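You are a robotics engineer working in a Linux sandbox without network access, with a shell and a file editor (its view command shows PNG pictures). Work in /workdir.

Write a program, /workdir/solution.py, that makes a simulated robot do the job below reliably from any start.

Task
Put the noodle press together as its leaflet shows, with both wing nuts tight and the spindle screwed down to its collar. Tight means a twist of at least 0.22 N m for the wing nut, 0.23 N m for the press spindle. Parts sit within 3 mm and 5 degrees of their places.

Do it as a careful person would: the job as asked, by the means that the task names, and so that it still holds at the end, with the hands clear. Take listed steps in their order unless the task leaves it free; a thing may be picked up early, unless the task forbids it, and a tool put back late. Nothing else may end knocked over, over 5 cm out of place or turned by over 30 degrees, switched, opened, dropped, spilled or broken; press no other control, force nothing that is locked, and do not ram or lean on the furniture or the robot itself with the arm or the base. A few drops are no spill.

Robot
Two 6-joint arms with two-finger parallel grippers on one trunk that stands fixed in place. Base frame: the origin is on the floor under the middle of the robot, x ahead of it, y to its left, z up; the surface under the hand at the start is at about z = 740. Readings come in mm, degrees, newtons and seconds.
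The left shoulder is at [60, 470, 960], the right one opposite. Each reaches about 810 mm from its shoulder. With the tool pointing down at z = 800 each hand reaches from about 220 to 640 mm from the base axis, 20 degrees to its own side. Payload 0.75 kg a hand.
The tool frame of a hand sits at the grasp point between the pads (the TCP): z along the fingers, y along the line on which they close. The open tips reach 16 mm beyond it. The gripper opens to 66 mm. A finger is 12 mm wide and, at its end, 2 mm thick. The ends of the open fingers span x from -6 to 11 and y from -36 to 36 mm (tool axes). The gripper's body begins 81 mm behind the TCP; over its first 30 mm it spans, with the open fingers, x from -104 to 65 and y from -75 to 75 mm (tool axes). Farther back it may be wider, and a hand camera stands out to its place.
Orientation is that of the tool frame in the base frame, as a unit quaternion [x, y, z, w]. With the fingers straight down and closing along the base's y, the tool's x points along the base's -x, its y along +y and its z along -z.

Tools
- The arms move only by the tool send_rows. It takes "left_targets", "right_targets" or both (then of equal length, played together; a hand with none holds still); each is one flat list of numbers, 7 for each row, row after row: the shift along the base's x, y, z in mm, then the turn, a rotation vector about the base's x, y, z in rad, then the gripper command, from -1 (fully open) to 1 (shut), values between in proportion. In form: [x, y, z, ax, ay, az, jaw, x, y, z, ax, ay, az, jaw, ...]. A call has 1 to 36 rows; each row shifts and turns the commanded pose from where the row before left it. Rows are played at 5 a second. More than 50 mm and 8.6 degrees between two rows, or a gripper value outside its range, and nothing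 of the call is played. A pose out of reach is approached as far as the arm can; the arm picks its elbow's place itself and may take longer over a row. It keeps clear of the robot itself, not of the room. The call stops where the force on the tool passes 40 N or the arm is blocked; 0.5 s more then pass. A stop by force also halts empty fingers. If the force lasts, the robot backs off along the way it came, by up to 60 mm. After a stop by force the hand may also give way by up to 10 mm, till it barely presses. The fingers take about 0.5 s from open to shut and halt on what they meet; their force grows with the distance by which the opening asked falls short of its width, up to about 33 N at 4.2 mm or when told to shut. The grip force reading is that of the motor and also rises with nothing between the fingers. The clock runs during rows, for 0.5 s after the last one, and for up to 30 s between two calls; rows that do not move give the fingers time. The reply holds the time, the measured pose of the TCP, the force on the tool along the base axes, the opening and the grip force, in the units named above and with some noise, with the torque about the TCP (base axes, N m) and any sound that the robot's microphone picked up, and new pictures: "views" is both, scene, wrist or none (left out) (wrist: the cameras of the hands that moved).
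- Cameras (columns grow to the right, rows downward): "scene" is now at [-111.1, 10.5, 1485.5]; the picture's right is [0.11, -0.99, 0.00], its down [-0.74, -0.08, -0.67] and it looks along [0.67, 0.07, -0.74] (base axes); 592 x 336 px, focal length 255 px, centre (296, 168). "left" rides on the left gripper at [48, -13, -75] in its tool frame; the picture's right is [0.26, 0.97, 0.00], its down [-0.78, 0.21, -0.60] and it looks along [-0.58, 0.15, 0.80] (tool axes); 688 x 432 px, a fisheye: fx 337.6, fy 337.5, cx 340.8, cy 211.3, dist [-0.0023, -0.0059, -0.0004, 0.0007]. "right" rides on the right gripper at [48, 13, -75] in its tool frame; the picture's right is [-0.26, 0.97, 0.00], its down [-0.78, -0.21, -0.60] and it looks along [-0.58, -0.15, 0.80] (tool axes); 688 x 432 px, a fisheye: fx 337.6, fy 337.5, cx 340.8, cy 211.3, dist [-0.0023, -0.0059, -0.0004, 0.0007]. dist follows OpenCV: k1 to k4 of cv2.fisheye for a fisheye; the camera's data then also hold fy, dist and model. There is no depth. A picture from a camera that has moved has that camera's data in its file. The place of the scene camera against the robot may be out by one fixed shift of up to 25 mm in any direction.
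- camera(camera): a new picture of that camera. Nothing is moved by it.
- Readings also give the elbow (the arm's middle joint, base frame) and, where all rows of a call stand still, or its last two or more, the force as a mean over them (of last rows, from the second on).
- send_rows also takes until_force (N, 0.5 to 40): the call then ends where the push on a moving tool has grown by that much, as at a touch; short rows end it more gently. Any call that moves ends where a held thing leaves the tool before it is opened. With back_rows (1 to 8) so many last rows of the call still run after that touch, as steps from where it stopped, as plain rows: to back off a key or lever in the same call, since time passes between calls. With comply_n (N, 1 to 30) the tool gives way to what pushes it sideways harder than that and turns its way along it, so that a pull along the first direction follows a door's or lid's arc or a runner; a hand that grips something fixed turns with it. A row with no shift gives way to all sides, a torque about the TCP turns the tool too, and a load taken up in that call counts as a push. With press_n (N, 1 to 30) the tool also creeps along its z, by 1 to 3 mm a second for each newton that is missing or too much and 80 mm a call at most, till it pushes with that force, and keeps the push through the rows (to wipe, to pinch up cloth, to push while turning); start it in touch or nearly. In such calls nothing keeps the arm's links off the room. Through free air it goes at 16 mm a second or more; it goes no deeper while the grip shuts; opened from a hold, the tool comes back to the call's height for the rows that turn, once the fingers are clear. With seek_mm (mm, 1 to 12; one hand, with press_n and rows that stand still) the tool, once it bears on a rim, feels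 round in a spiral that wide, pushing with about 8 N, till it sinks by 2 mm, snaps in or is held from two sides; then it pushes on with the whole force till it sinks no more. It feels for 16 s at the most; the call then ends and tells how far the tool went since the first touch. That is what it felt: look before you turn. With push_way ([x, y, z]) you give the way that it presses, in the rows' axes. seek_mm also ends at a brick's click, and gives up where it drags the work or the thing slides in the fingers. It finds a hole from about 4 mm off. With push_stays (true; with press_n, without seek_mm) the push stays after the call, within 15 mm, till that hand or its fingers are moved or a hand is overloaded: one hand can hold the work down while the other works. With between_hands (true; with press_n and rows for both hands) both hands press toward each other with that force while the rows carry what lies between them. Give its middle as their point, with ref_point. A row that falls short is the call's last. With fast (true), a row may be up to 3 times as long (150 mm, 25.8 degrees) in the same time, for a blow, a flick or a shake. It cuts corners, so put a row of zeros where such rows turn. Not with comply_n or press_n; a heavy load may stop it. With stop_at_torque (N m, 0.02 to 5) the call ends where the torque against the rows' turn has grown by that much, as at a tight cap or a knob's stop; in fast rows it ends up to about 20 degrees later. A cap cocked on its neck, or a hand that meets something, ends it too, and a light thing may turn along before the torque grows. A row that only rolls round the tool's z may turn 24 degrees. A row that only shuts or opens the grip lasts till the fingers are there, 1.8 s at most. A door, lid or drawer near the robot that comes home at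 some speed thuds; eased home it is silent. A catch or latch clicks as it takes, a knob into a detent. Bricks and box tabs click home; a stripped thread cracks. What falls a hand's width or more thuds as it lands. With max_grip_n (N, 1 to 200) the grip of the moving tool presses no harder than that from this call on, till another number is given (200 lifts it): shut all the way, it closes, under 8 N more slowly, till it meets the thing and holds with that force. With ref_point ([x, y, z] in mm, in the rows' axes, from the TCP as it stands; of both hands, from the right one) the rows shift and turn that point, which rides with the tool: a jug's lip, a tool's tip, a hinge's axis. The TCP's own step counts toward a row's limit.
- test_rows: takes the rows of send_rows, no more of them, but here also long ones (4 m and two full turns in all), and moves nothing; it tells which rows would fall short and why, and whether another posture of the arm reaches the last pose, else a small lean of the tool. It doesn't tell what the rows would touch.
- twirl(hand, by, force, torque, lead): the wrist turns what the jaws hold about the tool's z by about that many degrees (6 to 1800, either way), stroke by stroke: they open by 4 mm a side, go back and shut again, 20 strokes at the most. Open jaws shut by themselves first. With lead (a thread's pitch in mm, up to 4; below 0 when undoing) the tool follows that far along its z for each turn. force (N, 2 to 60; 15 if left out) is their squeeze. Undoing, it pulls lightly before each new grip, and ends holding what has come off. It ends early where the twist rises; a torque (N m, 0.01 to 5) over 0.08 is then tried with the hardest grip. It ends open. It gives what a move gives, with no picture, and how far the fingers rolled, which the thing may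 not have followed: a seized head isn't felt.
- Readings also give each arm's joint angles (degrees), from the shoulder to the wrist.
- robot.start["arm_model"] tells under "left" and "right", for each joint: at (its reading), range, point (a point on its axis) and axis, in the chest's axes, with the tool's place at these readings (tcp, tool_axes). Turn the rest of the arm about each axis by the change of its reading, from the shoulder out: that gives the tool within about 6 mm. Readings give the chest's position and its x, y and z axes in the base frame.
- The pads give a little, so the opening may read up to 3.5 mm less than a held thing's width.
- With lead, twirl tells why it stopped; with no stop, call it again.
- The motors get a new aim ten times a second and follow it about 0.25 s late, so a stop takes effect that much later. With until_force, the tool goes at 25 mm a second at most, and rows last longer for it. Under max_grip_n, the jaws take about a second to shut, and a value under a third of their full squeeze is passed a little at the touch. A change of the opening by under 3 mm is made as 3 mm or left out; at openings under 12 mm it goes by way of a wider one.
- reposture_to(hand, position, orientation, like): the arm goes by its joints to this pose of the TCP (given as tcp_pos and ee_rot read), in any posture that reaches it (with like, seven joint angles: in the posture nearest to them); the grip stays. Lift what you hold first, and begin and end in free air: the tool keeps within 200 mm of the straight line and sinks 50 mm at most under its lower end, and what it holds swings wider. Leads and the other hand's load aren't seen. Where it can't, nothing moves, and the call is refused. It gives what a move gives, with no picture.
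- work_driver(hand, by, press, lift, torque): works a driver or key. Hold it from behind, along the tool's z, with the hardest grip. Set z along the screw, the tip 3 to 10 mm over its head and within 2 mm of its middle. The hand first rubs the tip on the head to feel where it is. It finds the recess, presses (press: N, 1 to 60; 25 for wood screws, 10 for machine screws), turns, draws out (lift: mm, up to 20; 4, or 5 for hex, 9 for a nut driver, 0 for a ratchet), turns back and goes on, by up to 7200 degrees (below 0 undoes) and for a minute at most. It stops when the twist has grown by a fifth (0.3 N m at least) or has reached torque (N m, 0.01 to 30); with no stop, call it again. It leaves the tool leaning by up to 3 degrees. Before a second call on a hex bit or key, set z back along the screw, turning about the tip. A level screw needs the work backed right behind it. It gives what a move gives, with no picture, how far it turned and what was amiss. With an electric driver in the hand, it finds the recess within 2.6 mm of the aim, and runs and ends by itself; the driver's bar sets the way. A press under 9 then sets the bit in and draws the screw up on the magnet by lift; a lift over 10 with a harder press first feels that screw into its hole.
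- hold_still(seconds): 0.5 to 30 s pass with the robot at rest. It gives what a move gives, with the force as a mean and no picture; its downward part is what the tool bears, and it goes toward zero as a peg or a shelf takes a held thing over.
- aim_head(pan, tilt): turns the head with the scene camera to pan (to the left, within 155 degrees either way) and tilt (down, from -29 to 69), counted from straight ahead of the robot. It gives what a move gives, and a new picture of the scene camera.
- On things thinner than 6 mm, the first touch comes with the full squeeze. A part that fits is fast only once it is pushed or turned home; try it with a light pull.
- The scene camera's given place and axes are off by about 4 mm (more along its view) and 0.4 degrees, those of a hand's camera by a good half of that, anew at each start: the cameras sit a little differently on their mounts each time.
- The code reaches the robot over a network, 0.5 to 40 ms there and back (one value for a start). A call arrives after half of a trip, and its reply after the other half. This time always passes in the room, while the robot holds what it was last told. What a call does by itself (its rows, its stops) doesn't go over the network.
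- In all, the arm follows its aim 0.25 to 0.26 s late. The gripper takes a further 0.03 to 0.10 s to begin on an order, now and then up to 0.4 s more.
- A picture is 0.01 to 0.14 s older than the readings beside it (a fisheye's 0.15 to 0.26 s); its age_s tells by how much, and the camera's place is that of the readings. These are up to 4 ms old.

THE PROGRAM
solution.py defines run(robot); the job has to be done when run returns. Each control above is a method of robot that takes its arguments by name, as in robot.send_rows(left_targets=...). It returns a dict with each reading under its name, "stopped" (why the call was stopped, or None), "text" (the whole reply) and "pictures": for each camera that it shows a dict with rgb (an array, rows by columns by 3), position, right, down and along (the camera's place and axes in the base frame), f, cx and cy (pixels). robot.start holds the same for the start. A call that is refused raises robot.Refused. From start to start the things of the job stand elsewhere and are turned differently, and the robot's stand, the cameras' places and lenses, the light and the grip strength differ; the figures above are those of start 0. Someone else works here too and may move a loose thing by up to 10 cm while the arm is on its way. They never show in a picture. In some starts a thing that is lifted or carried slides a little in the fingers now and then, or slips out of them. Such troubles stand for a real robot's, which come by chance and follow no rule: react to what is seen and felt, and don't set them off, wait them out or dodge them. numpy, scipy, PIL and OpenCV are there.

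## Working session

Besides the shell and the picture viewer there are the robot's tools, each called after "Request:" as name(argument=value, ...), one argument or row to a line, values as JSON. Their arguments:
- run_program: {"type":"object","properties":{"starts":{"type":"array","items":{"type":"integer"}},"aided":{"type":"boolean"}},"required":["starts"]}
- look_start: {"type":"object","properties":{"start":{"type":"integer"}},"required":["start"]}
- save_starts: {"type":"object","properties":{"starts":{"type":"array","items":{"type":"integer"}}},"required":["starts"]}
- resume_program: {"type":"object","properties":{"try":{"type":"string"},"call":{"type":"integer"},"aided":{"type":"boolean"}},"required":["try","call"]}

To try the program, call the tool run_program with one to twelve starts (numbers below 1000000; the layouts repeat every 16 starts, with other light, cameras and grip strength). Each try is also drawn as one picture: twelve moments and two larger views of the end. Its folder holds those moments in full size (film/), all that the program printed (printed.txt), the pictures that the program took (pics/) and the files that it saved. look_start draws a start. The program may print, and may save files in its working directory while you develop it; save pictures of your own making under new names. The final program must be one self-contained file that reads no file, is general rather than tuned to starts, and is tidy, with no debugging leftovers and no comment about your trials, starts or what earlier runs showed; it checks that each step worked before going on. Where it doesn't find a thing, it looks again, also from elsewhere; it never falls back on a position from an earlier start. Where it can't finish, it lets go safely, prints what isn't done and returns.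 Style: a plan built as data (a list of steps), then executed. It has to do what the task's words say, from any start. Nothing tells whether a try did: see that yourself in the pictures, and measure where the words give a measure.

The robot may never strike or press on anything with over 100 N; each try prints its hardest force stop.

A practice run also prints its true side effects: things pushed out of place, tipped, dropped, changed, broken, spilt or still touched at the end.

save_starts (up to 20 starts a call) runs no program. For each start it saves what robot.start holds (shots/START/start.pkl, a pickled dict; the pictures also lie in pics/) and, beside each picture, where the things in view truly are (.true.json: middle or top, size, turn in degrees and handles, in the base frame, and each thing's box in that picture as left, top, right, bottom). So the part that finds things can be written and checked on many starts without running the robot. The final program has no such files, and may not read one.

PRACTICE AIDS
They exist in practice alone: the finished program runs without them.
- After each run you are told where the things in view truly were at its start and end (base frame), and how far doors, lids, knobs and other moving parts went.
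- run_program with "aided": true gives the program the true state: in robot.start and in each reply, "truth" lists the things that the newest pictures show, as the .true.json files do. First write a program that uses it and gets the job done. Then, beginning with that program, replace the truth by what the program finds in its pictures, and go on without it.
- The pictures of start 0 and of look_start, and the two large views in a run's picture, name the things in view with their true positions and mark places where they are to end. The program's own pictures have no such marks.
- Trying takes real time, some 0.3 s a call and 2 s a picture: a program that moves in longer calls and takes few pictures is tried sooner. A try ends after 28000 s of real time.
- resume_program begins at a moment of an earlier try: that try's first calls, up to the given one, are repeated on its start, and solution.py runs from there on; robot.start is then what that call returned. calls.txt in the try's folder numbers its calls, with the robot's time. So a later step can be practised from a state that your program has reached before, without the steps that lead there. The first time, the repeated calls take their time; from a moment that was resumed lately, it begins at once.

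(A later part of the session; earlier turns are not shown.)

```bash
cd /workdir && ls && wc -l src/* && grep -n "" runs/050_start87/log.txt | cut -c1-220 | tail -70
```

```text
calls.py
cl.py
close.pkl
crop.py
d1.txt
d2.txt
dev.py
devv.py
dshots.py
e1.py
e2.py
e3.py
e4.py
e5.py
ed.py
exp
fuzz.py
jl.py
lay.py
lg.py
mk.sh
mon.sh
mont.py
off.py
old
ov.py
pics
runs
s1.pkl
s2.pkl
sag.py
shots
slide.py
solution.py
src
start0
t1.py
t10.py
t11.py
t12.py
t13.py
t14.py
t15.py
t16.py
t17.py
t18.py
t19.py
t2.py
t20.py
t21.py
t22.py
t23.py
t3.py
t4.py
t5.py
t6.py
t7.py
t8.py
t9.py
tbase.py
tclose.py
tdet.py
tplan.py
tune.py
why.py
wr.py
wr2.py
wr3.py
    89 src/a_geometry.py
   184 src/b_shapes.py
    86 src/c_kit.py
   303 src/d_vision.py
    74 src/e_arm.py
   107 src/f_belief.py
   122 src/g_room.py
   358 src/h_rig.py
   243 src/i_grasps.py
    52 src/j_layout.py
   109 src/j_search.py
   229 src/k_look.py
   353 src/k_move.py
   179 src/l_wrench.py
    68 src/m_plan.py
  2556 total
155: #196 look right | base 0.75/30 z0.6 | cradle 0.44/162 z3.0 at[508 -11 989] t12 err[ 1.1  1.  -1.7] y-91 t1
156: #198 look left | base 0.60/275 z2.3 | cradle 0.23/95 z3.9 NO at[508 -11 989] t12 err[ 0.9  1.2 -1.8] y-91 t1
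157: #200 look left | base 0.63/294 z1.4 | cradle 0.24/97 z3.1 NO at[508 -11 989] t12 err[ 0.9  1.2 -1.8] y-91 t1
158: #202 look left | base 0.60/279 z0.7 | cradle 0.15/61 z2.0 NO at[508 -11 989] t12 err[ 0.9  1.2 -1.8] y-91 t1
159:    settle 1.9|14 5.7|-1 9.0|-3 22.3|-8 79.5|-42
160: #207 look left | base 0.60/276 z0.9 | cradle 0.15/49 z3.1 NO at[452 -66 932] t2 err[ 0.5  0.2 -2.3] y-88 t21
161: #209 send_rows STOPPED None ["right hand out of reach, approached as far as the arm can: row 4 (row 4: the arm would meet the robot's body; short by 20.0 mm and 1.0 degrees)"]
162: #210 send_rows STOPPED None ["right hand out of reach, approached as far as the arm can: row 1 (row 1: the arm would meet the robot's body; short by 32.0 mm and 1.0 degrees)"]
163: #211 send_rows STOPPED None ["right hand out of reach, approached as far as the arm can: row 1 (row 1: the arm would meet the robot's body; short by 32.0 mm and 1.0 degrees)"]
164:    settle 79.6|-42 278.9|-107 415.5|-164 415.5|-164 415.5|-164
165: #212 look left | base 0.60/278 z1.0 | cradle 0.15/17 z0.6 NO at[ 235 -324  814] t10 err[ 1.  -1.4 -2.2] y-96 t26
166: #213 send_rows STOPPED None ["right hand out of reach, approached as far as the arm can: row 1 (row 1: the arm would meet the robot's body; short by 32.0 mm and 1.0 degrees)"]
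167: #214 send_rows STOPPED None ["right hand out of reach, approached as far as the arm can: row 1 (row 1: the arm would meet the robot's body; short by 31.0 mm and 1.0 degrees)"]
168: #215 send_rows STOPPED None ["right hand out of reach, approached as far as the arm can: row 1 (row 1: the arm would meet the robot's body; short by 32.0 mm and 1.0 degrees)"]
169: #216 send_rows STOPPED None ["right hand out of reach, approached as far as the arm can: row 1 (row 1: the arm would meet the robot's body; short by 32.0 mm and 1.0 degrees)"]
170:    settle 415.6|-164 415.6|-164 415.6|-164 415.6|-164 415.6|-164
171: #217 look left | base 0.59/273 z0.4 | cradle 0.15/17 z0.5 NO at[ 235 -324  814] t10 err[ 1.  -1.5 -2.2] y-96 t26
172:    line_up [-271.  -316.3  -20.1] [-5.  -8.3 -4.3] doubt 1.46 
173: #221 send_rows STOPPED None ["right hand out of reach, approached as far as the arm can: row 5 (row 5: the arm would meet the robot's body; short by 4.0 mm and 0.0 degrees)"]
174: #222 look left | base 0.60/276 z0.4 | cradle 0.18/21 z0.8 NO at[ 232 -320  813] t10 err[ 1.1 -1.1 -2.3] y-95 t26
175:    enter True feel=False off [-273.9 -312.1  -21.2] [-5.7 -7.9 -3.3] 
176:    lower [-273.9 -312.1  -21.2] [-5.7 -7.9 -3.3] 
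177: #224 send_rows STOPPED None ["right hand out of reach, approached as far as the arm can: row 6 (row 6: the arm would meet the robot's body; short by 10.0 mm and 0.0 degrees)"]
178: #227 send_rows STOPPED None ["right hand out of reach, approached as far as the arm can: row 19 (row 19: the arm would meet the robot's body; short by 3.0 mm and 4.0 degrees)"]
179: [3 #227 the right arm was stopped on its way]
180:Setback at 'slide the cradle plate down the rods': the right arm was stopped on its way.
181: #230 send_rows STOPPED None ["right hand out of reach, approached as far as the arm can: row 4 (row 4: the arm would meet the robot's body; short by 33.0 mm and 3.0 degrees)"]
182:Setback at 'slide the cradle plate down the rods': the right arm was stopped on its way.
183: #233 send_rows STOPPED None ["right hand out of reach, approached as far as the arm can: row 2 (row 2: the arm would meet the robot's body; short by 22.0 mm and 2.0 degrees)"]
184:Setback at 'slide the cradle plate down the rods': the right arm was stopped on its way.
185: #234 send_rows STOPPED None ["right hand out of reach, approached as far as the arm can: row 5 (row 5: the arm would meet the robot's body; short by 7.0 mm and 1.0 degrees)"]
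186: #235 send_rows STOPPED None ["right hand out of reach, approached as far as the arm can: row 2 (row 2: the arm would meet the robot's body; short by 15.0 mm and 1.0 degrees)"]
187:Setback at 'slide the cradle plate down the rods': the right arm was stopped on its way.
188: #236 send_rows STOPPED None ["right hand out of reach, approached as far as the arm can: row 4 (row 4: the arm would meet the robot's body; short by 5.0 mm and 1.0 degrees)"]
189: #237 send_rows STOPPED None ["right hand out of reach, approached as far as the arm can: row 2 (row 2: the arm would meet the robot's body; short by 20.0 mm and 2.0 degrees)"]
190:Setback at 'slide the cradle plate down the rods': the right arm was stopped on its way.
191: #238 send_rows STOPPED None ["right hand out of reach, approached as far as the arm can: row 4 (row 4: the arm would meet the robot's body; short by 8.0 mm and 1.0 degrees)"]
192: #239 send_rows STOPPED None ["right hand out of reach, approached as far as the arm can: row 2 (row 2: the arm would meet the robot's body; short by 22.0 mm and 2.0 degrees)"]
193:Setback at 'slide the cradle plate down the rods': the right arm was stopped on its way.
194: #240 send_rows STOPPED None ["right hand out of reach, approached as far as the arm can: row 4 (row 4: the arm would meet the robot's body; short by 9.0 mm and 1.0 degrees)"]
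195: #241 send_rows STOPPED None ["right hand out of reach, approached as far as the arm can: row 2 (row 2: the arm would meet the robot's body; short by 22.0 mm and 2.0 degrees)"]
196:Setback at 'slide the cradle plate down the rods': the right arm was stopped on its way.
197:=== END 3 False 540 s sim 658 real
198:FAILED at step 3
199:sim s by step 0:21 1:120 2:0 3:540
200: #242 send_rows STOPPED None ["right hand out of reach, approached as far as the arm can: row 4 (row 4: the arm would meet the robot's body; short by 9.0 mm and 1.0 degrees)"]
201: #243 send_rows STOPPED None ["right hand out of reach, approached as far as the arm can: row 2 (row 2: the arm would meet the robot's body; short by 22.0 mm and 2.0 degrees)"]
202:Setback at 'clear': the right arm was stopped on its way.
203: #244 send_rows STOPPED None ["right hand out of reach, approached as far as the arm can: row 4 (row 4: the arm would meet the robot's body; short by 9.0 mm and 1.0 degrees)"]
204: #245 send_rows STOPPED None ["right hand out of reach, approached as far as the arm can: row 2 (row 2: the arm would meet the robot's body; short by 21.0 mm and 3.0 degrees)"]
205:Setback at 'clear': the right arm was stopped on its way.
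206: #246 send_rows STOPPED None ["right hand out of reach, approached as far as the arm can: row 4 (row 4: the arm would meet the robot's body; short by 9.0 mm and 1.0 degrees)"]
207: #247 send_rows STOPPED None ["right hand out of reach, approached as far as the arm can: row 2 (row 2: the arm would meet the robot's body; short by 20.0 mm and 3.0 degrees)"]
208:Setback at 'clear': the right arm was stopped on its way.
209: #248 send_rows STOPPED None ["right hand out of reach, approached as far as the arm can: row 4 (row 4: the arm would meet the robot's body; short by 8.0 mm and 1.0 degrees)"]
210: #249 send_rows STOPPED None ["right hand out of reach, approached as far as the arm can: row 2 (row 2: the arm would meet the robot's body; short by 20.0 mm and 3.0 degrees)"]
211:Setback at 'clear': the right arm was stopped on its way.
212: #250 send_rows STOPPED None ["right hand out of reach, approached as far as the arm can: row 4 (row 4: the arm would meet the robot's body; short by 8.0 mm and 1.0 degrees)"]
213: #251 send_rows STOPPED None ["right hand out of reach, approached as far as the arm can: row 2 (row 2: the arm would meet the robot's body; short by 20.0 mm and 3.0 degrees)"]
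214:Setback at 'clear': the right arm was stopped on its way.
215: #252 send_rows STOPPED None ["right hand out of reach, approached as far as the arm can: row 4 (row 4: the arm would meet the robot's body; short by 8.0 mm and 1.0 degrees)"]
216: #253 send_rows STOPPED None ["right hand out of reach, approached as far as the arm can: row 2 (row 2: the arm would meet the robot's body; short by 17.0 mm and 3.0 degrees)"]
217:Setback at 'clear': the right arm was stopped on its way.
218: #254 send_rows STOPPED None ["right hand out of reach, approached as far as the arm can: row 4 (row 4: the arm would meet the robot's body; short by 6.0 mm and 0.0 degrees)"]
219: #255 send_rows STOPPED None ["right hand out of reach, approached as far as the arm can: row 2 (row 2: the arm would meet the robot's body; short by 17.0 mm and 3.0 degrees)"]
220:Setback at 'clear': the right arm was stopped on its way.
221: #256 send_rows STOPPED None ["right hand out of reach, approached as far as the arm can: row 4 (row 4: the arm would meet the robot's body; short by 5.0 mm and 0.0 degrees)"]
222: #257 send_rows STOPPED None ["right hand out of reach, approached as far as the arm can: row 2 (row 2: the arm would meet the robot's body; short by 14.0 mm and 3.0 degrees)"]
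223:Setback at 'clear': the right arm was stopped on its way.
224:real 1091 s, cpu 154, calls 257, 374 MB
```

```bash
cd /workdir && cat src/m_plan.py && cat exp/harness.py && cat exp/full.py && cat mk.sh
```

```text
# -------------------------------------------------------------------- the job
PLAN = [
    ("find the press", find_press),
    ("find the parts", survey),
    ("fetch parts that will be hard to reach", fetch_early),
    ("slide the cradle plate down the rods", fit, "cradle"),
    ("set the die in the cradle, cup up", fit, "die"),
    ("stand the barrel in the die", fit, "barrel"),
    ("drop the piston into the barrel, seat up", fit, "piston"),
    ("put the first sleeve on its rod", fit, "sleeve left"),
    ("put the second sleeve on its rod", fit, "sleeve right"),
    ("lay the cross bar on the sleeves", fit, "bar"),
    ("screw the first wing nut tight", screw, "nut left"),
    ("screw the second wing nut tight", screw, "nut right"),
    ("screw the spindle down to its collar", screw, "spindle"),
]
TRIES = 8


def stand_clear(rig):
    """Puts down what the hands hold, and parks them."""
    for hand, arm in rig.arms.items():
        if rig.clearance(hand)(arm.q[None])[0] < 5:
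            if not arm.held and arm.opening < 1:
                rig.fingers(hand, 25)
            rise_by(rig, hand, 40)
    for hand, arm in rig.arms.items():
        if arm.held:
            park(rig, other(hand))
            put_away(rig, hand)
    with suppress(Blocked):  # then the other arm has to leave first
        park(rig, HANDS[1])
    for hand in HANDS:
        park(rig, hand)


def recover(rig):
    """Starts afresh after a setback, with empty hands and a new look at the press."""
    stand_clear(rig)
    if "base" in rig.belief.anchors:
        rig.jolted(6)
        look_at_base(rig, call_nearer_hand(rig, rig.middle("base")))


def perform(rig, task, action, *arguments):
    """True if a step was done, at the first try or at a later one."""
    for attempt in range(TRIES):
        try:
            if attempt:
                recover(rig)
            action(rig, *arguments)
            return True
        except (Setback, rig.robot.Refused) as setback:
            print("Setback at '%s': %s." % (task, setback))
    return False


def run(robot):
    rig = Rig(robot)
    to_do = list(PLAN)
    while to_do and perform(rig, *to_do[0]):
        print("Done: %s." % to_do.pop(0)[0])
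    for task, *_ in to_do:
        print("NOT done: %s." % task)
    if not perform(rig, "stand clear", stand_clear):
        print("NOT done: stand clear.")


# ---- development harness
import pickle, time, os, traceback
_print=print
def print(*a,**k):
    with open('log.txt','a') as f: _print(*a,file=f)
def say(*a): print(*a); _print(*a)
np.set_printoptions(precision=2, suppress=True, linewidth=200)
NAMES={'press base':'base','noodle press board':'board','drying stand':'stand','press spindle':'spindle','spacer sleeve':'sleeve','cradle plate':'cradle','cross bar':'bar','noodle die':'die','press barrel':'barrel','piston':'piston','wing nut':'nut'}
def truth_things(things):
    out={}; multi={'sleeve':[],'nut':[]}
    for t in things:
        n=NAMES.get(t['name'])
        if not n: continue
        yaw=t['yaw']+90*(n in('base','board','stand','cradle','bar','spindle')); h=t['size'][2]
        T=pose(t['centre'],rot(Z,yaw)@rot(X,t['tilt']))@pose((0,0,-h/2 if n!='board' else 6))
        if t['tilt']==0 and n!='board': T[2,3]=t['foot_top_z'][0]
        if n in multi: multi[n].append(T)
        else: out[n]=(KIT[n],T)
    for n,L in multi.items():
        for side,T in zip(('left','right'),sorted(L,key=lambda T:-T[1,3])): out[n+' '+side]=(KIT[n],T)
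    return out
DEV=dict(n=0,log=[])
_call=Rig.call
def call(self,name,**a):
    if time.time()-DEV.setdefault('t0',time.time())>DEV.get('limit',4500): raise TimeoutError('real time')
    r=_call(self,name,**a); DEV['n']+=1
    if r.get('truth'): DEV['truth']=r['truth']
    DEV['log'].append((DEV['n'],name,a,{k:(v if k!='pictures' else {c:{x:y for x,y in p.items() if x!='rgb'} for c,p in v.items()}) for k,v in r.items()}))
    if r['stopped'] or 'out of reach' in r['text']: print(' #%d'%DEV['n'],name,'STOPPED',r['stopped'],[l for l in r['text'].split('\n') if 'reach' in l])
    snd=[l for l in r['text'].split('\n') if 'sound' in l or 'heard' in l]
    if snd: print(' #%d'%DEV['n'],snd)
    return r
Rig.call=call
def overlay(rig,view,tag=''):
    im=cv2.resize(np.clip(view.rgb,0,255).astype('uint8')[...,::-1],None,fx=2,fy=2,interpolation=cv2.INTER_CUBIC)
    e=Edges(view,rig.bodies())
    if len(e):
        off,q=e.match(1.5)
        for p,o,qq in zip(e.uv,off,q): cv2.circle(im,tuple(int(x) for x in np.rint((p+0.5)*2-0.5)),1,(0,255,0) if qq*np.exp(-o*o/2)>0.3 else (255,0,255),-1)
    cv2.imwrite('ov%03d%s.jpg'%(DEV['n'],tag),im if view.owner=='scene' else im[::-1,::-1],[1,88])
def fs(f): return 'none' if f is None else '%.2f/%.0f z%.1f'%(f.share,f.support,np.linalg.norm(f.z))
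def ps(T,ref=None):
    if ref is not None: T=inv(ref)@T
    return '%s %s'%(T[:3,3].round(1),np.degrees(rotvec(T)).round(1))
def truth_of(rig,name):
    return [(t['centre'],t['yaw'],t['tilt']) for t in DEV.get('truth',[]) if NAMES.get(t['name'])==kind_of(name)]
_search=Fit.search
def search(self,*a,**k):
    f=_search(self,*a,**k); DEV['fit']=fs(f); return f
Fit.search=search
_see=Rig.see
def see(self,view,name):
    r=_see(self,view,name); view.__dict__.setdefault('tried',{})[name]=DEV['fit']; return r
Rig.see=see
_look=Rig.look
def look(self,camera,*names):
    v=_look(self,camera,*names); DEV['n']+=camera=='scene'; keep(self,v); s=' #%d look %s'%(DEV['n'],camera)
    for n,f in v.tried.items():
        s+=' | %s %s%s'%(n,f,'' if v.found[n] else ' NO')
        if n not in('base','board'): s+=' '+near_truth(self,n)
    print(s); overlay(self,v); return v
Rig.look=look
def world(rig):
    """shift from belief world to true world"""
    b=[t for t in DEV.get('truth',[]) if t['name']=='noodle press board']
    if b: DEV['board']=np.array(b[0]['centre'],float)+6*Z
    return pose(DEV['board'])@inv(rig.where('board')) if 'board' in DEV else np.eye(4)
def near_truth(rig,n):
    if n not in rig.belief.anchors: return 'lost'
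    T=world(rig)@rig.where(n); c=apply(T,shape_of(n).centre); L=sorted(truth_of(rig,n),key=lambda t:np.linalg.norm(c-t[0]))
    return 'at%s t%.0f'%(c.round().astype(int),angle_between(T[:3,2],Z))+(' err%s y%.0f t%.0f'%((c-L[0][0]).round(1),L[0][1],L[0][2]) if L else '')
_settle=Rig.settle
def settle(self,hand,goal,within=1.2,tries=5,back=Z):
    errs=[]
    for _ in range(tries+1):
        d=difference(goal,self.tool(hand)); errs.append('%.1f|%.0f'%(np.linalg.norm(d[:3]-(d[:3]@back)*back),-d[:3]@back))
        if _==tries: ok=False; break
        ok=_settle(self,hand,goal,within,1,back)
        if ok: break
    print('    settle',' '.join(errs)); return ok
Rig.settle=settle
def checkpoint(rig,tag,**extra):
    st={k:v for k,v in rig.__dict__.items() if k not in('robot','reply','keep_out','arms','belief')}
    pickle.dump(dict(st=st,arms={h:a.__dict__ for h,a in rig.arms.items()} if 0 else {h:{k:v for k,v in a.__dict__.items() if k!='lens'} for h,a in rig.arms.items()},lens={h:a.lens.__dict__ for h,a in rig.arms.items()},belief=rig.belief.__dict__,n=DEV['n'],board=DEV.get('board'),extra=extra),open('cp_%s.pkl'%tag,'wb'))
    print('CHECKPOINT',tag,'call',DEV['n'],'clock',rig.reply['clock'])
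def restore(robot,path):
    c=pickle.load(open('/workdir/runs/'+path,'rb')); now=robot.start; robot.start=pickle.load(open('/workdir/shots/0/start.pkl','rb')); rig=Rig(robot); robot.start=rig.reply=now; rig.__dict__.update(c['st'])
    for h,d in c['arms'].items(): rig.arms[h].__dict__.update(d); rig.arms[h].lens.__dict__.update(c['lens'][h])
    for h,a in rig.arms.items():
        q=read_joints(h,robot.start)
        if np.abs(q-a.q).max()>0.02: a.q=a.aim=q; say('RESYNCED',h)
    rig.belief.__dict__.update(c['belief']); DEV['n']=c['n']; rig.keep_out=keep_out_zones(rig)
    if c.get('board') is not None: DEV['board']=c['board']
    return rig,c['extra']
def tell(p):
    G=p.grasp['tool']; a,b=p.start@G,p.end@G; pt=apply(G,PAD)
    return '%s %s %.1f%s pt%s w%.0f take %.0f/%.0f put %.0f/%.0f'%(p.name,p.hand[0],p.cost,' fall%.0f'%p.fall if p.fall is not None else ' VIA%s'%p.end[:3,3].round().astype(int),pt.round().astype(int),p.grasp['width'],angle_between(a[:3,2],-Z),yaw_of(-a[:3,2]),angle_between(b[:3,2],-Z),yaw_of(-b[:3,2]))
def trace(cls,name,after):
    f=getattr(cls,name) if cls else globals()[name]
    def g(*a,**k):
        t=time.process_time(); r=f(*a,**k); t=time.process_time()-t; print('   ',name,after(r,*a,**k),'(%.0fs)'%t if t>3 else ''); return r
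    setattr(cls,name,g) if cls else globals().__setitem__(name,g)
trace(Fitting,'enter',lambda r,s,feeling:'%s feel=%s off %s'%(r,feeling,ps(s.offset())))
trace(Fitting,'lower',lambda r,s:ps(s.offset()))
trace(Fitting,'line_up',lambda r,s:'%s doubt %.2f'%(ps(s.offset()),s.doubt()[0]))
trace(Rig,'gauge',lambda r,s,v:fs(r))
trace(None,'plan_carry',lambda r,*a:'PLAN '+tell(r))
trace(None,'take',lambda r,rig,p:'width %.1f grip off %s'%(rig.arms[p.hand].width,ps(rig.grip(p.hand)@p.grasp['tool'])))
trace(None,'hunt',lambda r,v,n,*a,**k:n+' '+' '.join('%.0f/%.2f%s'%(merit(f),f.share,f.pose[:3,3].round().astype(int)) for f in r[:1]+r[-1:]))
trace(None,'lay',lambda r,rig,n,T:n+' '+near_truth(rig,n)+' dz%.1f'%(rig.where(n)[2,3]-T[2,3]))
trace(None,'examine',lambda r,rig,n,p:'%s %s'%(n,r))
trace(None,'seen_in_seat',lambda r,rig,n:'%s %s %s'%(n,r and ps(rig.where(n),seat_of(rig,n)),near_truth(rig,n)))
trace(None,'easiest',lambda r,rig,n,b:'%s %.1f'%(n,r))
def wstate(W):
    rig,h=W.rig,W.hand; arm=W.arm
    return 'roll %.1f tq %.2f w%.0f tool %s F%s'%(np.degrees(arm.q[5]),W.twist(),arm.width,(rig.tool(h)[:3,3]-W.tool(np.degrees(arm.q[5]))[:3,3]).round(1),np.round(rig.reply[h+'_contact_force']))
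trace(Wrench,'approach',lambda r,W:'%s tilt %.0f %s'%(W.hand,angle_between(W.lean[:,2],-Z),wstate(W)))
trace(Wrench,'engage',lambda r,W,h,o:'%s %s h%.1f'%(r,wstate(W),h))
_roll=Wrench.roll
def roll(W,to,step,**o):
    r=_roll(W,to,step,**o)
    if o or step<3: print('      roll',r,wstate(W))
    return r
Wrench.roll=roll
SHOTS=[]
def keep(rig,view):
    raw=dict(view.raw,rgb=cv2.imencode('.png',np.asarray(view.raw['rgb']))[1]) if 0 else {k:v for k,v in view.raw.items() if k!='rgb'}
    SHOTS.append(dict(n=DEV['n'],owner=view.owner,picture=raw,pose=view.pose,truth=DEV.get('truth'),world=world(rig),arms={h:(rig.belief.links(h,a.q),a.width) for h,a in rig.arms.items()},things={n:rig.where(n) for n in rig.belief.anchors}))
_vinit=View.__init__
def vinit(self,picture): _vinit(self,picture); self.raw=picture
View.__init__=vinit
def tr(rig):
    h=[h for h in HANDS if rig.arms[h].held]
    return '%s F%s'%(ps(rig.where(rig.arms[h[0]].held),rig.where('base')),np.round(rig.reply[h[0]+'_contact_force'])) if h else ''
_lower=Fitting.lower
def lower(self):
    g,s=Rig.glide,Rig.stir
    def glide(r,h,goal,*a,**k):
        z=(inv(r.where('base'))@goal@r.grip(h))[2,3]; x=g(r,h,goal,*a,**k); print('      glide to %.0f'%z,tr(r)); return x
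    def stir(r,h,*a,**k):
        s(r,h,*a,**k); print('      stir',a,tr(r))
    Rig.glide,Rig.stir=glide,stir
    try: return _lower(self)
    finally: Rig.glide,Rig.stir=g,s
Fitting.lower=lower
def steps(rig,first=0,last=len(PLAN),skip=()):
    line=[]
    for k in range(first,last):
        if k in skip: continue
        task,action,*a=PLAN[k]; action=globals()[action.__name__] if action.__name__ in globals() else action
        c0,t0=rig.reply['clock'],time.time(); DEV['fails']=0
        def act(rig,*a):
            try: action(rig,*a)
            except Setback as e: DEV['fails']+=1; say(' [%d #%d %s]'%(k,DEV['n'],e)); raise
        print('=== STEP',k,task); ok=perform(rig,task,act,*a)
        line.append('%d:%.0f'%(k,rig.reply['clock']-c0)); print('=== END',k,ok,'%.0f s sim %.0f real'%(rig.reply['clock']-c0,time.time()-t0))
        pickle.dump(SHOTS,open('shots.pkl','wb'))
        if not ok: say('FAILED at step',k); break
        checkpoint(rig,'%02d'%(k+1))
    say('sim s by step',' '.join(line)); perform(rig,'clear',stand_clear)
def run(robot):
    t=time.time()
    try: main(robot)
    except Exception: print(traceback.format_exc()); say(traceback.format_exc()[-350:])
    pickle.dump(SHOTS,open('shots.pkl','wb')); pickle.dump(DEV['log'],open('log.pkl','wb')); import resource; say('real %.0f s, cpu %.0f, calls %d, %d MB'%(time.time()-t,time.process_time(),DEV['n'],resource.getrusage(0).ru_maxrss/1000))
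def main(robot): steps(Rig(robot))
#!/bin/sh
# mk.sh [exp file]: build solution.py from src (+ harness + experiment)
cd /workdir; if [ -n "$1" ]; then cat src/*.py exp/harness.py exp/$1.py > solution.py; else cat src/*.py > solution.py; fi; python3 -m py_compile solution.py && rm -rf __pycache__
```

```bash
cd /workdir && sed -n '/=== STEP 3/,$p' runs/050_start87/log.txt | head -125 | cut -c1-190
```

```text
=== STEP 3 slide the cradle plate down the rods
 #35 look left | base 0.68/191 z2.1 | board 0.60/50 z0.8
 #38 look left | base 0.62/272 z4.6 | board 0.59/38 z0.4
    lay cradle at[394 238 759] t0 err[ 1.8 -2.   0.1] y-90 t0 dz-0.8 
    examine cradle True 
    plan_carry PLAN cradle l 2.7 fall90 pt[28  0 12] w7 take 35/90 put 35/90 
 #40 look left | base 0.00/0 z0.0 NO | board 0.64/17 z1.1 NO | cradle 0.72/324 z1.7 at[393 239 759] t1 err[ 0.8 -1.4  0.4] y-90 t0
 #42 look left | base 0.00/0 z0.0 NO | board 0.59/11 z0.8 NO | cradle 0.65/368 z1.2 at[393 238 759] t1 err[ 0.7 -1.6  0.5] y-90 t0
    settle 1.6|5 2.0|1 2.4|-1 1.4|0
    take width 6.2 grip off [0.8 0.  0.5] [ 0.  -0.6  0. ] 
 #51 look left | base 0.59/37 z1.5 | cradle 0.36/124 z0.7 at[507  -7 990] t1 err[ 6.  -2.5 -2.6] y-90 t1
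 #53 look right | base 0.57/236 z0.6 | cradle 0.74/258 z5.8 NO at[507  -7 990] t1 err[ 6.1 -2.5 -2.6] y-90 t1
 #55 look right | base 0.58/247 z0.4 | cradle 0.72/251 z5.7 NO at[507  -7 990] t1 err[ 6.1 -2.5 -2.6] y-90 t1
 #57 look right | base 0.58/244 z0.7 | cradle 0.73/250 z5.8 NO at[507  -7 990] t1 err[ 6.1 -2.5 -2.6] y-90 t1
    settle 3.2|16 1.2|-3 0.3|-1
 #60 look right | base 0.62/229 z0.3 | cradle 0.68/238 z5.1 NO at[508 -11 974] t0 err[ 5.5 -2.6 -2.4] y-90 t1
    line_up [ -0.5  -0.1 139.6] [0.1 0.2 0. ] doubt 1.12 
 #62 look right | base 0.61/213 z0.2 | cradle 0.70/254 z4.7 at[505 -10 968] t1 err[ 1.  -0.1 -1.5] y-90 t1
    enter False feel=False off [  3.   -0.8 133.5] [0.1 0.8 0.4] 
 #66 look left | base 0.48/41 z0.8 | cradle 0.39/134 z1.1 at[507 -13 983] t0 err[ 2.4 -0.9 -1.5] y-90 t1
 #69 look right | base 0.63/282 z1.3 | cradle 0.63/109 z1.6 at[508 -13 983] t0 err[ 2.7 -0.7 -1.6] y-90 t1
 #71 look right | base 0.62/286 z0.9 | cradle 0.63/100 z0.5 at[508 -13 983] t0 err[ 2.8 -0.7 -1.6] y-90 t1
 #73 look right | base 0.64/294 z0.6 | cradle 0.66/107 z0.7 at[508 -13 983] t0 err[ 2.9 -0.7 -1.7] y-90 t1
    settle 1.9|10 2.3|1 0.7|-1
 #76 look right | base 0.66/283 z0.6 | cradle 0.76/173 z1.6 at[507 -11 972] t0 err[ 3.4 -0.6 -1.6] y-90 t0
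    line_up [  0.6  -0.2 138.4] [0.1 0.  0.1] doubt 0.79 
 #78 look right | base 0.66/276 z0.5 | cradle 0.78/203 z1.2 at[509 -10 967] t0 err[ 3.9 -0.1 -1.8] y-90 t0
    enter False feel=False off [ -0.8  -0.8 133.2] [0.  0.4 0.1] 
 #81 look left | base 0.56/48 z0.6 | cradle 0.40/139 z0.7 at[507 -13 990] t0 err[ 4.3 -1.3 -1.9] y-91 t1
 #84 look right | base 0.61/265 z0.5 | cradle 0.83/285 z5.1 NO at[507 -13 990] t0 err[ 4.4 -1.3 -1.9] y-91 t1
 #86 look right | base 0.63/277 z0.6 | cradle 0.80/272 z4.1 at[506 -13 990] t1 err[ 2.8 -0.6 -2. ] y-91 t1
 #89 look right | base 0.63/105 z0.6 | cradle 0.62/159 z3.4 at[505 -13 990] t1 err[ 2.3 -1.1 -1.6] y-91 t1
    settle 3.2|16 1.1|-4 1.2|-0 1.4|-0 1.1|1
 #94 look right | base 0.68/90 z0.9 | cradle 0.67/335 z1.5 at[507 -11 975] t0 err[ 2.2 -0.5 -1. ] y-90 t0
    settle 1.3|1 0.9|-1 0.5|1
 #97 look right | base 0.68/91 z0.5 | cradle 0.70/353 z1.0 at[508 -11 976] t0 err[ 1.4 -1.  -0.4] y-90 t0
    line_up [ -0.1   0.2 141.6] [0.3 0.1 0.2] doubt 0.67 
 #98 send_rows STOPPED stopped in row 2 (left hand): it sank and bears again, or is held from two sides; the commanded pose is now the measured one []
 #99 look right | base 0.57/77 z0.3 | cradle 0.73/311 z3.4 at[509 -10 951] t8 err[ 2.2 -0.5 -0.4] y-90 t8
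    enter True feel=True off [ -1.3   0.6 116.7] [7.6 3.3 0.2] 
      glide to 186 [  1.3  -0.5 196.8] [   1.4   -0.6 -179.6] F[-11.   9.  -2.]
 #101 look right | base 0.70/76 z0.5 | cradle 0.72/325 z1.7 at[509 -11 956] t4 err[ 2.5 -1.2 -1.1] y-90 t4
      glide to 197 [  0.5   1.1 202.8] [   0.6    0.2 -179.6] F[-12.  11.  -6.]
      stir (3, 2, 0.1) [ -0.3   2.1 204.4] [   1.8    1.5 -179.4] F[ -3.   1. -12.]
      glide to 188 [  1.2   0.7 197.8] [   1.2   -0.1 -179.9] F[ 10. -12.  -0.]
 #105 look right | base 0.69/76 z0.4 | cradle 0.72/327 z2.5 at[509 -11 956] t4 err[ 2.1 -1.  -1.1] y-90 t4
      glide to 197 [  0.    1.3 202.7] [   0.9    0.5 -179.6] F[-6.  6. -3.]
      stir (3, 3, 0.1) [-21.6 -17.2 203.2] [ -1.1  -0.6 177.7] F[-8. -0. -3.]
      glide to 188 [-18.9 -19.2 203. ] [ -1.9   1.9 177.5] F[  8. -15.   3.]
 #109 look right | base 0.66/90 z0.4 | cradle 0.68/321 z3.7 at[488 -32 962] t7 err[ 1.  -0.6  0. ] y-93 t8
      glide to 203 [-32.   -9.5 214. ] [ -1.9   2.8 177.1] F[  4. -10.  -2.]
      stir (3, 4, 0.1) [-34.2  -6.2 204.8] [ -1.3  -0.4 177.5] F[ 1. -2. -6.]
      glide to 188 [-22.9  -4.6 193. ] [ -0.9   0.9 178.5] F[-4. -1. -3.]
      glide to 187 [-21.9  -4.6 192.8] [ -1.1   1.  178.6] F[-4. -0. -1.]
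 #114 look right | base 0.63/95 z0.7 | cradle 0.12/53 z3.4 NO at[486 -15 952] t1 err[1.3 5.7 0.8] y-92 t32
      stir (3, 4, 0.1) [-23.3  -1.3 205. ] [ -2.8  -0.1 178.7] F[-4.  6. -3.]
      glide to 188 [ -8.   10.6 188.3] [   0.9    0.6 -179.8] F[-3.  1. -2.]
      glide to 182 [ -7.3  10.1 183.9] [   0.8    0.7 -179.8] F[-2.  2. -1.]
      glide to 166 [ -4.2   7.4 168.9] [   0.7    0.8 -179.8] F[-1.  1. -2.]
    lower [ 4.2 -7.4 93.9] [-0.5  0.4  0.2] 
 #124 look right | base 0.68/188 z1.4 | board 0.59/19 z0.8 NO
 #127 look right | base 0.72/240 z1.3 | board 0.65/36 z1.7
    seen_in_seat cradle False at[508 -12 993] t3 err[-49.1  24.1 214.5] y-74 t0 
 #129 look right | base 0.54/129 z0.3 | board 0.72/51 z0.5
 #132 look right | base 0.37/68 z0.5 | board 0.70/68 z1.2
    hunt cradle 216/0.69[546 -35 771] -8/0.27[504  -9 795] 
    lay cradle at[558 -36 778] t0 err[ 0.8 -0.4 -1.4] y-74 t0 dz-0.0 
    examine cradle True 
    plan_carry PLAN cradle l 9.2 VIA[374 110 752] pt[28  0 12] w7 take 32/132 put 30/90 
 #135 look left | base 0.63/141 z2.8 | board 0.29/6 z0.5 NO | cradle 0.75/334 z1.1 at[557 -37 777] t0 err[-0.  -0.6 -1.7] y-74 t0
 #137 look left | base 0.58/115 z1.3 | board 0.42/7 z0.4 NO | cradle 0.65/321 z0.8 at[557 -37 777] t1 err[ 0.1 -0.5 -1.8] y-74 t0
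    settle 0.7|6 1.7|-2 0.5|-0
    take width 6.2 grip off [-0.6  0.  -1.2] [ 0.  -0.3  0. ] 
 #147 look left | base 0.83/44 z0.9 | cradle 0.81/285 z3.1 at[388 113 798] t0 err[0.4 0.1 1.1] y-90 t0 | board 0.55/7 z0.4 NO
 #154 look left | base 0.68/402 z2.8 | board 0.59/35 z1.0
 #157 look left | base 0.73/203 z1.3 | board 0.61/39 z0.6
    lay cradle at[389 107 759] t0 err[ 0.5 -0.3  0.1] y-90 t0 dz1.7 
    examine cradle True 
    plan_carry PLAN cradle r 2.5 fall80 pt[-28   0  12] w7 take 30/-90 put 30/-90 
 #159 look right | base 0.56/14 z1.0 NO | board 0.70/21 z0.7 NO | cradle 0.90/274 z0.8 at[390 107 759] t0 err[ 0.8 -0.3 -0.1] y-90 t0
 #161 look right | base 0.59/15 z0.7 NO | board 0.69/14 z0.6 NO | cradle 0.84/341 z0.9 at[390 107 759] t0 err[ 0.8 -0.2 -0.2] y-90 t0
    settle 2.4|6 0.4|-1
    take width 6.2 grip off [ 0.9  0.  -1.4] [ 0.  -0.1  0. ] 
 #168 look right | base 0.75/33 z0.4 | cradle 0.42/153 z3.4 at[506  -9 991] t13 err[-0.   1.7 -1.6] y-90 t1
 [3 #168 the cradle can't be fitted as it is held now]
Setback at 'slide the cradle plate down the rods': the cradle can't be fitted as it is held now.
 #172 look right | base 0.59/29 z1.1 | cradle 0.60/222 z0.8 at[390  15 799] t1 err[-0.   0.6 -1.6] y-88 t12 | board 0.54/7 z0.1 NO
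 #179 look right | base 0.64/235 z0.6 | board 0.69/43 z0.7
 #182 look left | base 0.71/218 z1.5 | board 0.55/31 z1.0
 #184 look left | base 0.66/108 z0.8 | board 0.73/40 z1.8
    lay cradle at[388  11 760] t2 err[ 0.1 -0.6  1.4] y-87 t0 dz2.5 
    examine cradle True 
    plan_carry PLAN cradle r 2.6 fall80 pt[-28   0  12] w7 take 30/-91 put 30/-90 
 #187 look right | base 0.71/50 z0.4 | board 0.64/19 z1.0 NO | cradle 0.89/285 z1.7 at[388  12 760] t1 err[-0.4 -0.4  1. ] y-87 t0
 #189 look right | base 0.72/26 z0.2 | board 0.67/13 z0.6 NO | cradle 0.84/356 z1.6 at[387  12 760] t1 err[-0.5 -0.3  0.7] y-87 t0
    settle 2.5|5 1.2|-0
    take width 6.2 grip off [ 0.7  0.  -2.4] [0.  0.1 0. ] 
 #196 look right | base 0.75/30 z0.6 | cradle 0.44/162 z3.0 at[508 -11 989] t12 err[ 1.1  1.  -1.7] y-91 t1
 #198 look left | base 0.60/275 z2.3 | cradle 0.23/95 z3.9 NO at[508 -11 989] t12 err[ 0.9  1.2 -1.8] y-91 t1
 #200 look left | base 0.63/294 z1.4 | cradle 0.24/97 z3.1 NO at[508 -11 989] t12 err[ 0.9  1.2 -1.8] y-91 t1
 #202 look left | base 0.60/279 z0.7 | cradle 0.15/61 z2.0 NO at[508 -11 989] t12 err[ 0.9  1.2 -1.8] y-91 t1
    settle 1.9|14 5.7|-1 9.0|-3 22.3|-8 79.5|-42
 #207 look left | base 0.60/276 z0.9 | cradle 0.15/49 z3.1 NO at[452 -66 932] t2 err[ 0.5  0.2 -2.3] y-88 t21
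 #209 send_rows STOPPED None ["right hand out of reach, approached as far as the arm can: row 4 (row 4: the arm would meet the robot's body; short by 20.0 mm and 1.0 degrees)"]
 #210 send_rows STOPPED None ["right hand out of reach, approached as far as the arm can: row 1 (row 1: the arm would meet the robot's body; short by 32.0 mm and 1.0 degrees)"]
 #211 send_rows STOPPED None ["right hand out of reach, approached as far as the arm can: row 1 (row 1: the arm would meet the robot's body; short by 32.0 mm and 1.0 degrees)"]
    settle 79.6|-42 278.9|-107 415.5|-164 415.5|-164 415.5|-164
 #212 look left | base 0.60/278 z1.0 | cradle 0.15/17 z0.6 NO at[ 235 -324  814] t10 err[ 1.  -1.4 -2.2] y-96 t26
 #213 send_rows STOPPED None ["right hand out of reach, approached as far as the arm can: row 1 (row 1: the arm would meet the robot's body; short by 32.0 mm and 1.0 degrees)"]
 #214 send_rows STOPPED None ["right hand out of reach, approached as far as the arm can: row 1 (row 1: the arm would meet the robot's body; short by 31.0 mm and 1.0 degrees)"]
 #215 send_rows STOPPED None ["right hand out of reach, approached as far as the arm can: row 1 (row 1: the arm would meet the robot's body; short by 32.0 mm and 1.0 degrees)"]
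 #216 send_rows STOPPED None ["right hand out of reach, approached as far as the arm can: row 1 (row 1: the arm would meet the robot's body; short by 32.0 mm and 1.0 degrees)"]
    settle 415.6|-164 415.6|-164 415.6|-164 415.6|-164 415.6|-164
 #217 look left | base 0.59/273 z0.4 | cradle 0.15/17 z0.5 NO at[ 235 -324  814] t10 err[ 1.  -1.5 -2.2] y-96 t26
    line_up [-271.  -316.3  -20.1] [-5.  -8.3 -4.3] doubt 1.46 
 #221 send_rows STOPPED None ["right hand out of reach, approached as far as the arm can: row 5 (row 5: the arm would meet the robot's body; short by 4.0 mm and 0.0 degrees)"]
 #222 look left | base 0.60/276 z0.4 | cradle 0.18/21 z0.8 NO at[ 232 -320  813] t10 err[ 1.1 -1.1 -2.3] y-95 t26
    enter True feel=False off [-273.9 -312.1  -21.2] [-5.7 -7.9 -3.3] 
    lower [-273.9 -312.1  -21.2] [-5.7 -7.9 -3.3] 
 #224 send_rows STOPPED None ["right hand out of reach, approached as far as the arm can: row 6 (row 6: the arm would meet the robot's body; short by 10.0 mm and 0.0 degrees)"]
 #227 send_rows STOPPED None ["right hand out of reach, approached as far as the arm can: row 19 (row 19: the arm would meet the robot's body; short by 3.0 mm and 4.0 degrees)"]
 [3 #227 the right arm was stopped on its way]
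Setback at 'slide the cradle plate down the rods': the right arm was stopped on its way.
 #230 send_rows STOPPED None ["right hand out of reach, approached as far as the arm can: row 4 (row 4: the arm would meet the robot's body; short by 33.0 mm and 3.0 degrees)"]
Setback at 'slide the cradle plate down the rods': the right arm was stopped on its way.
```

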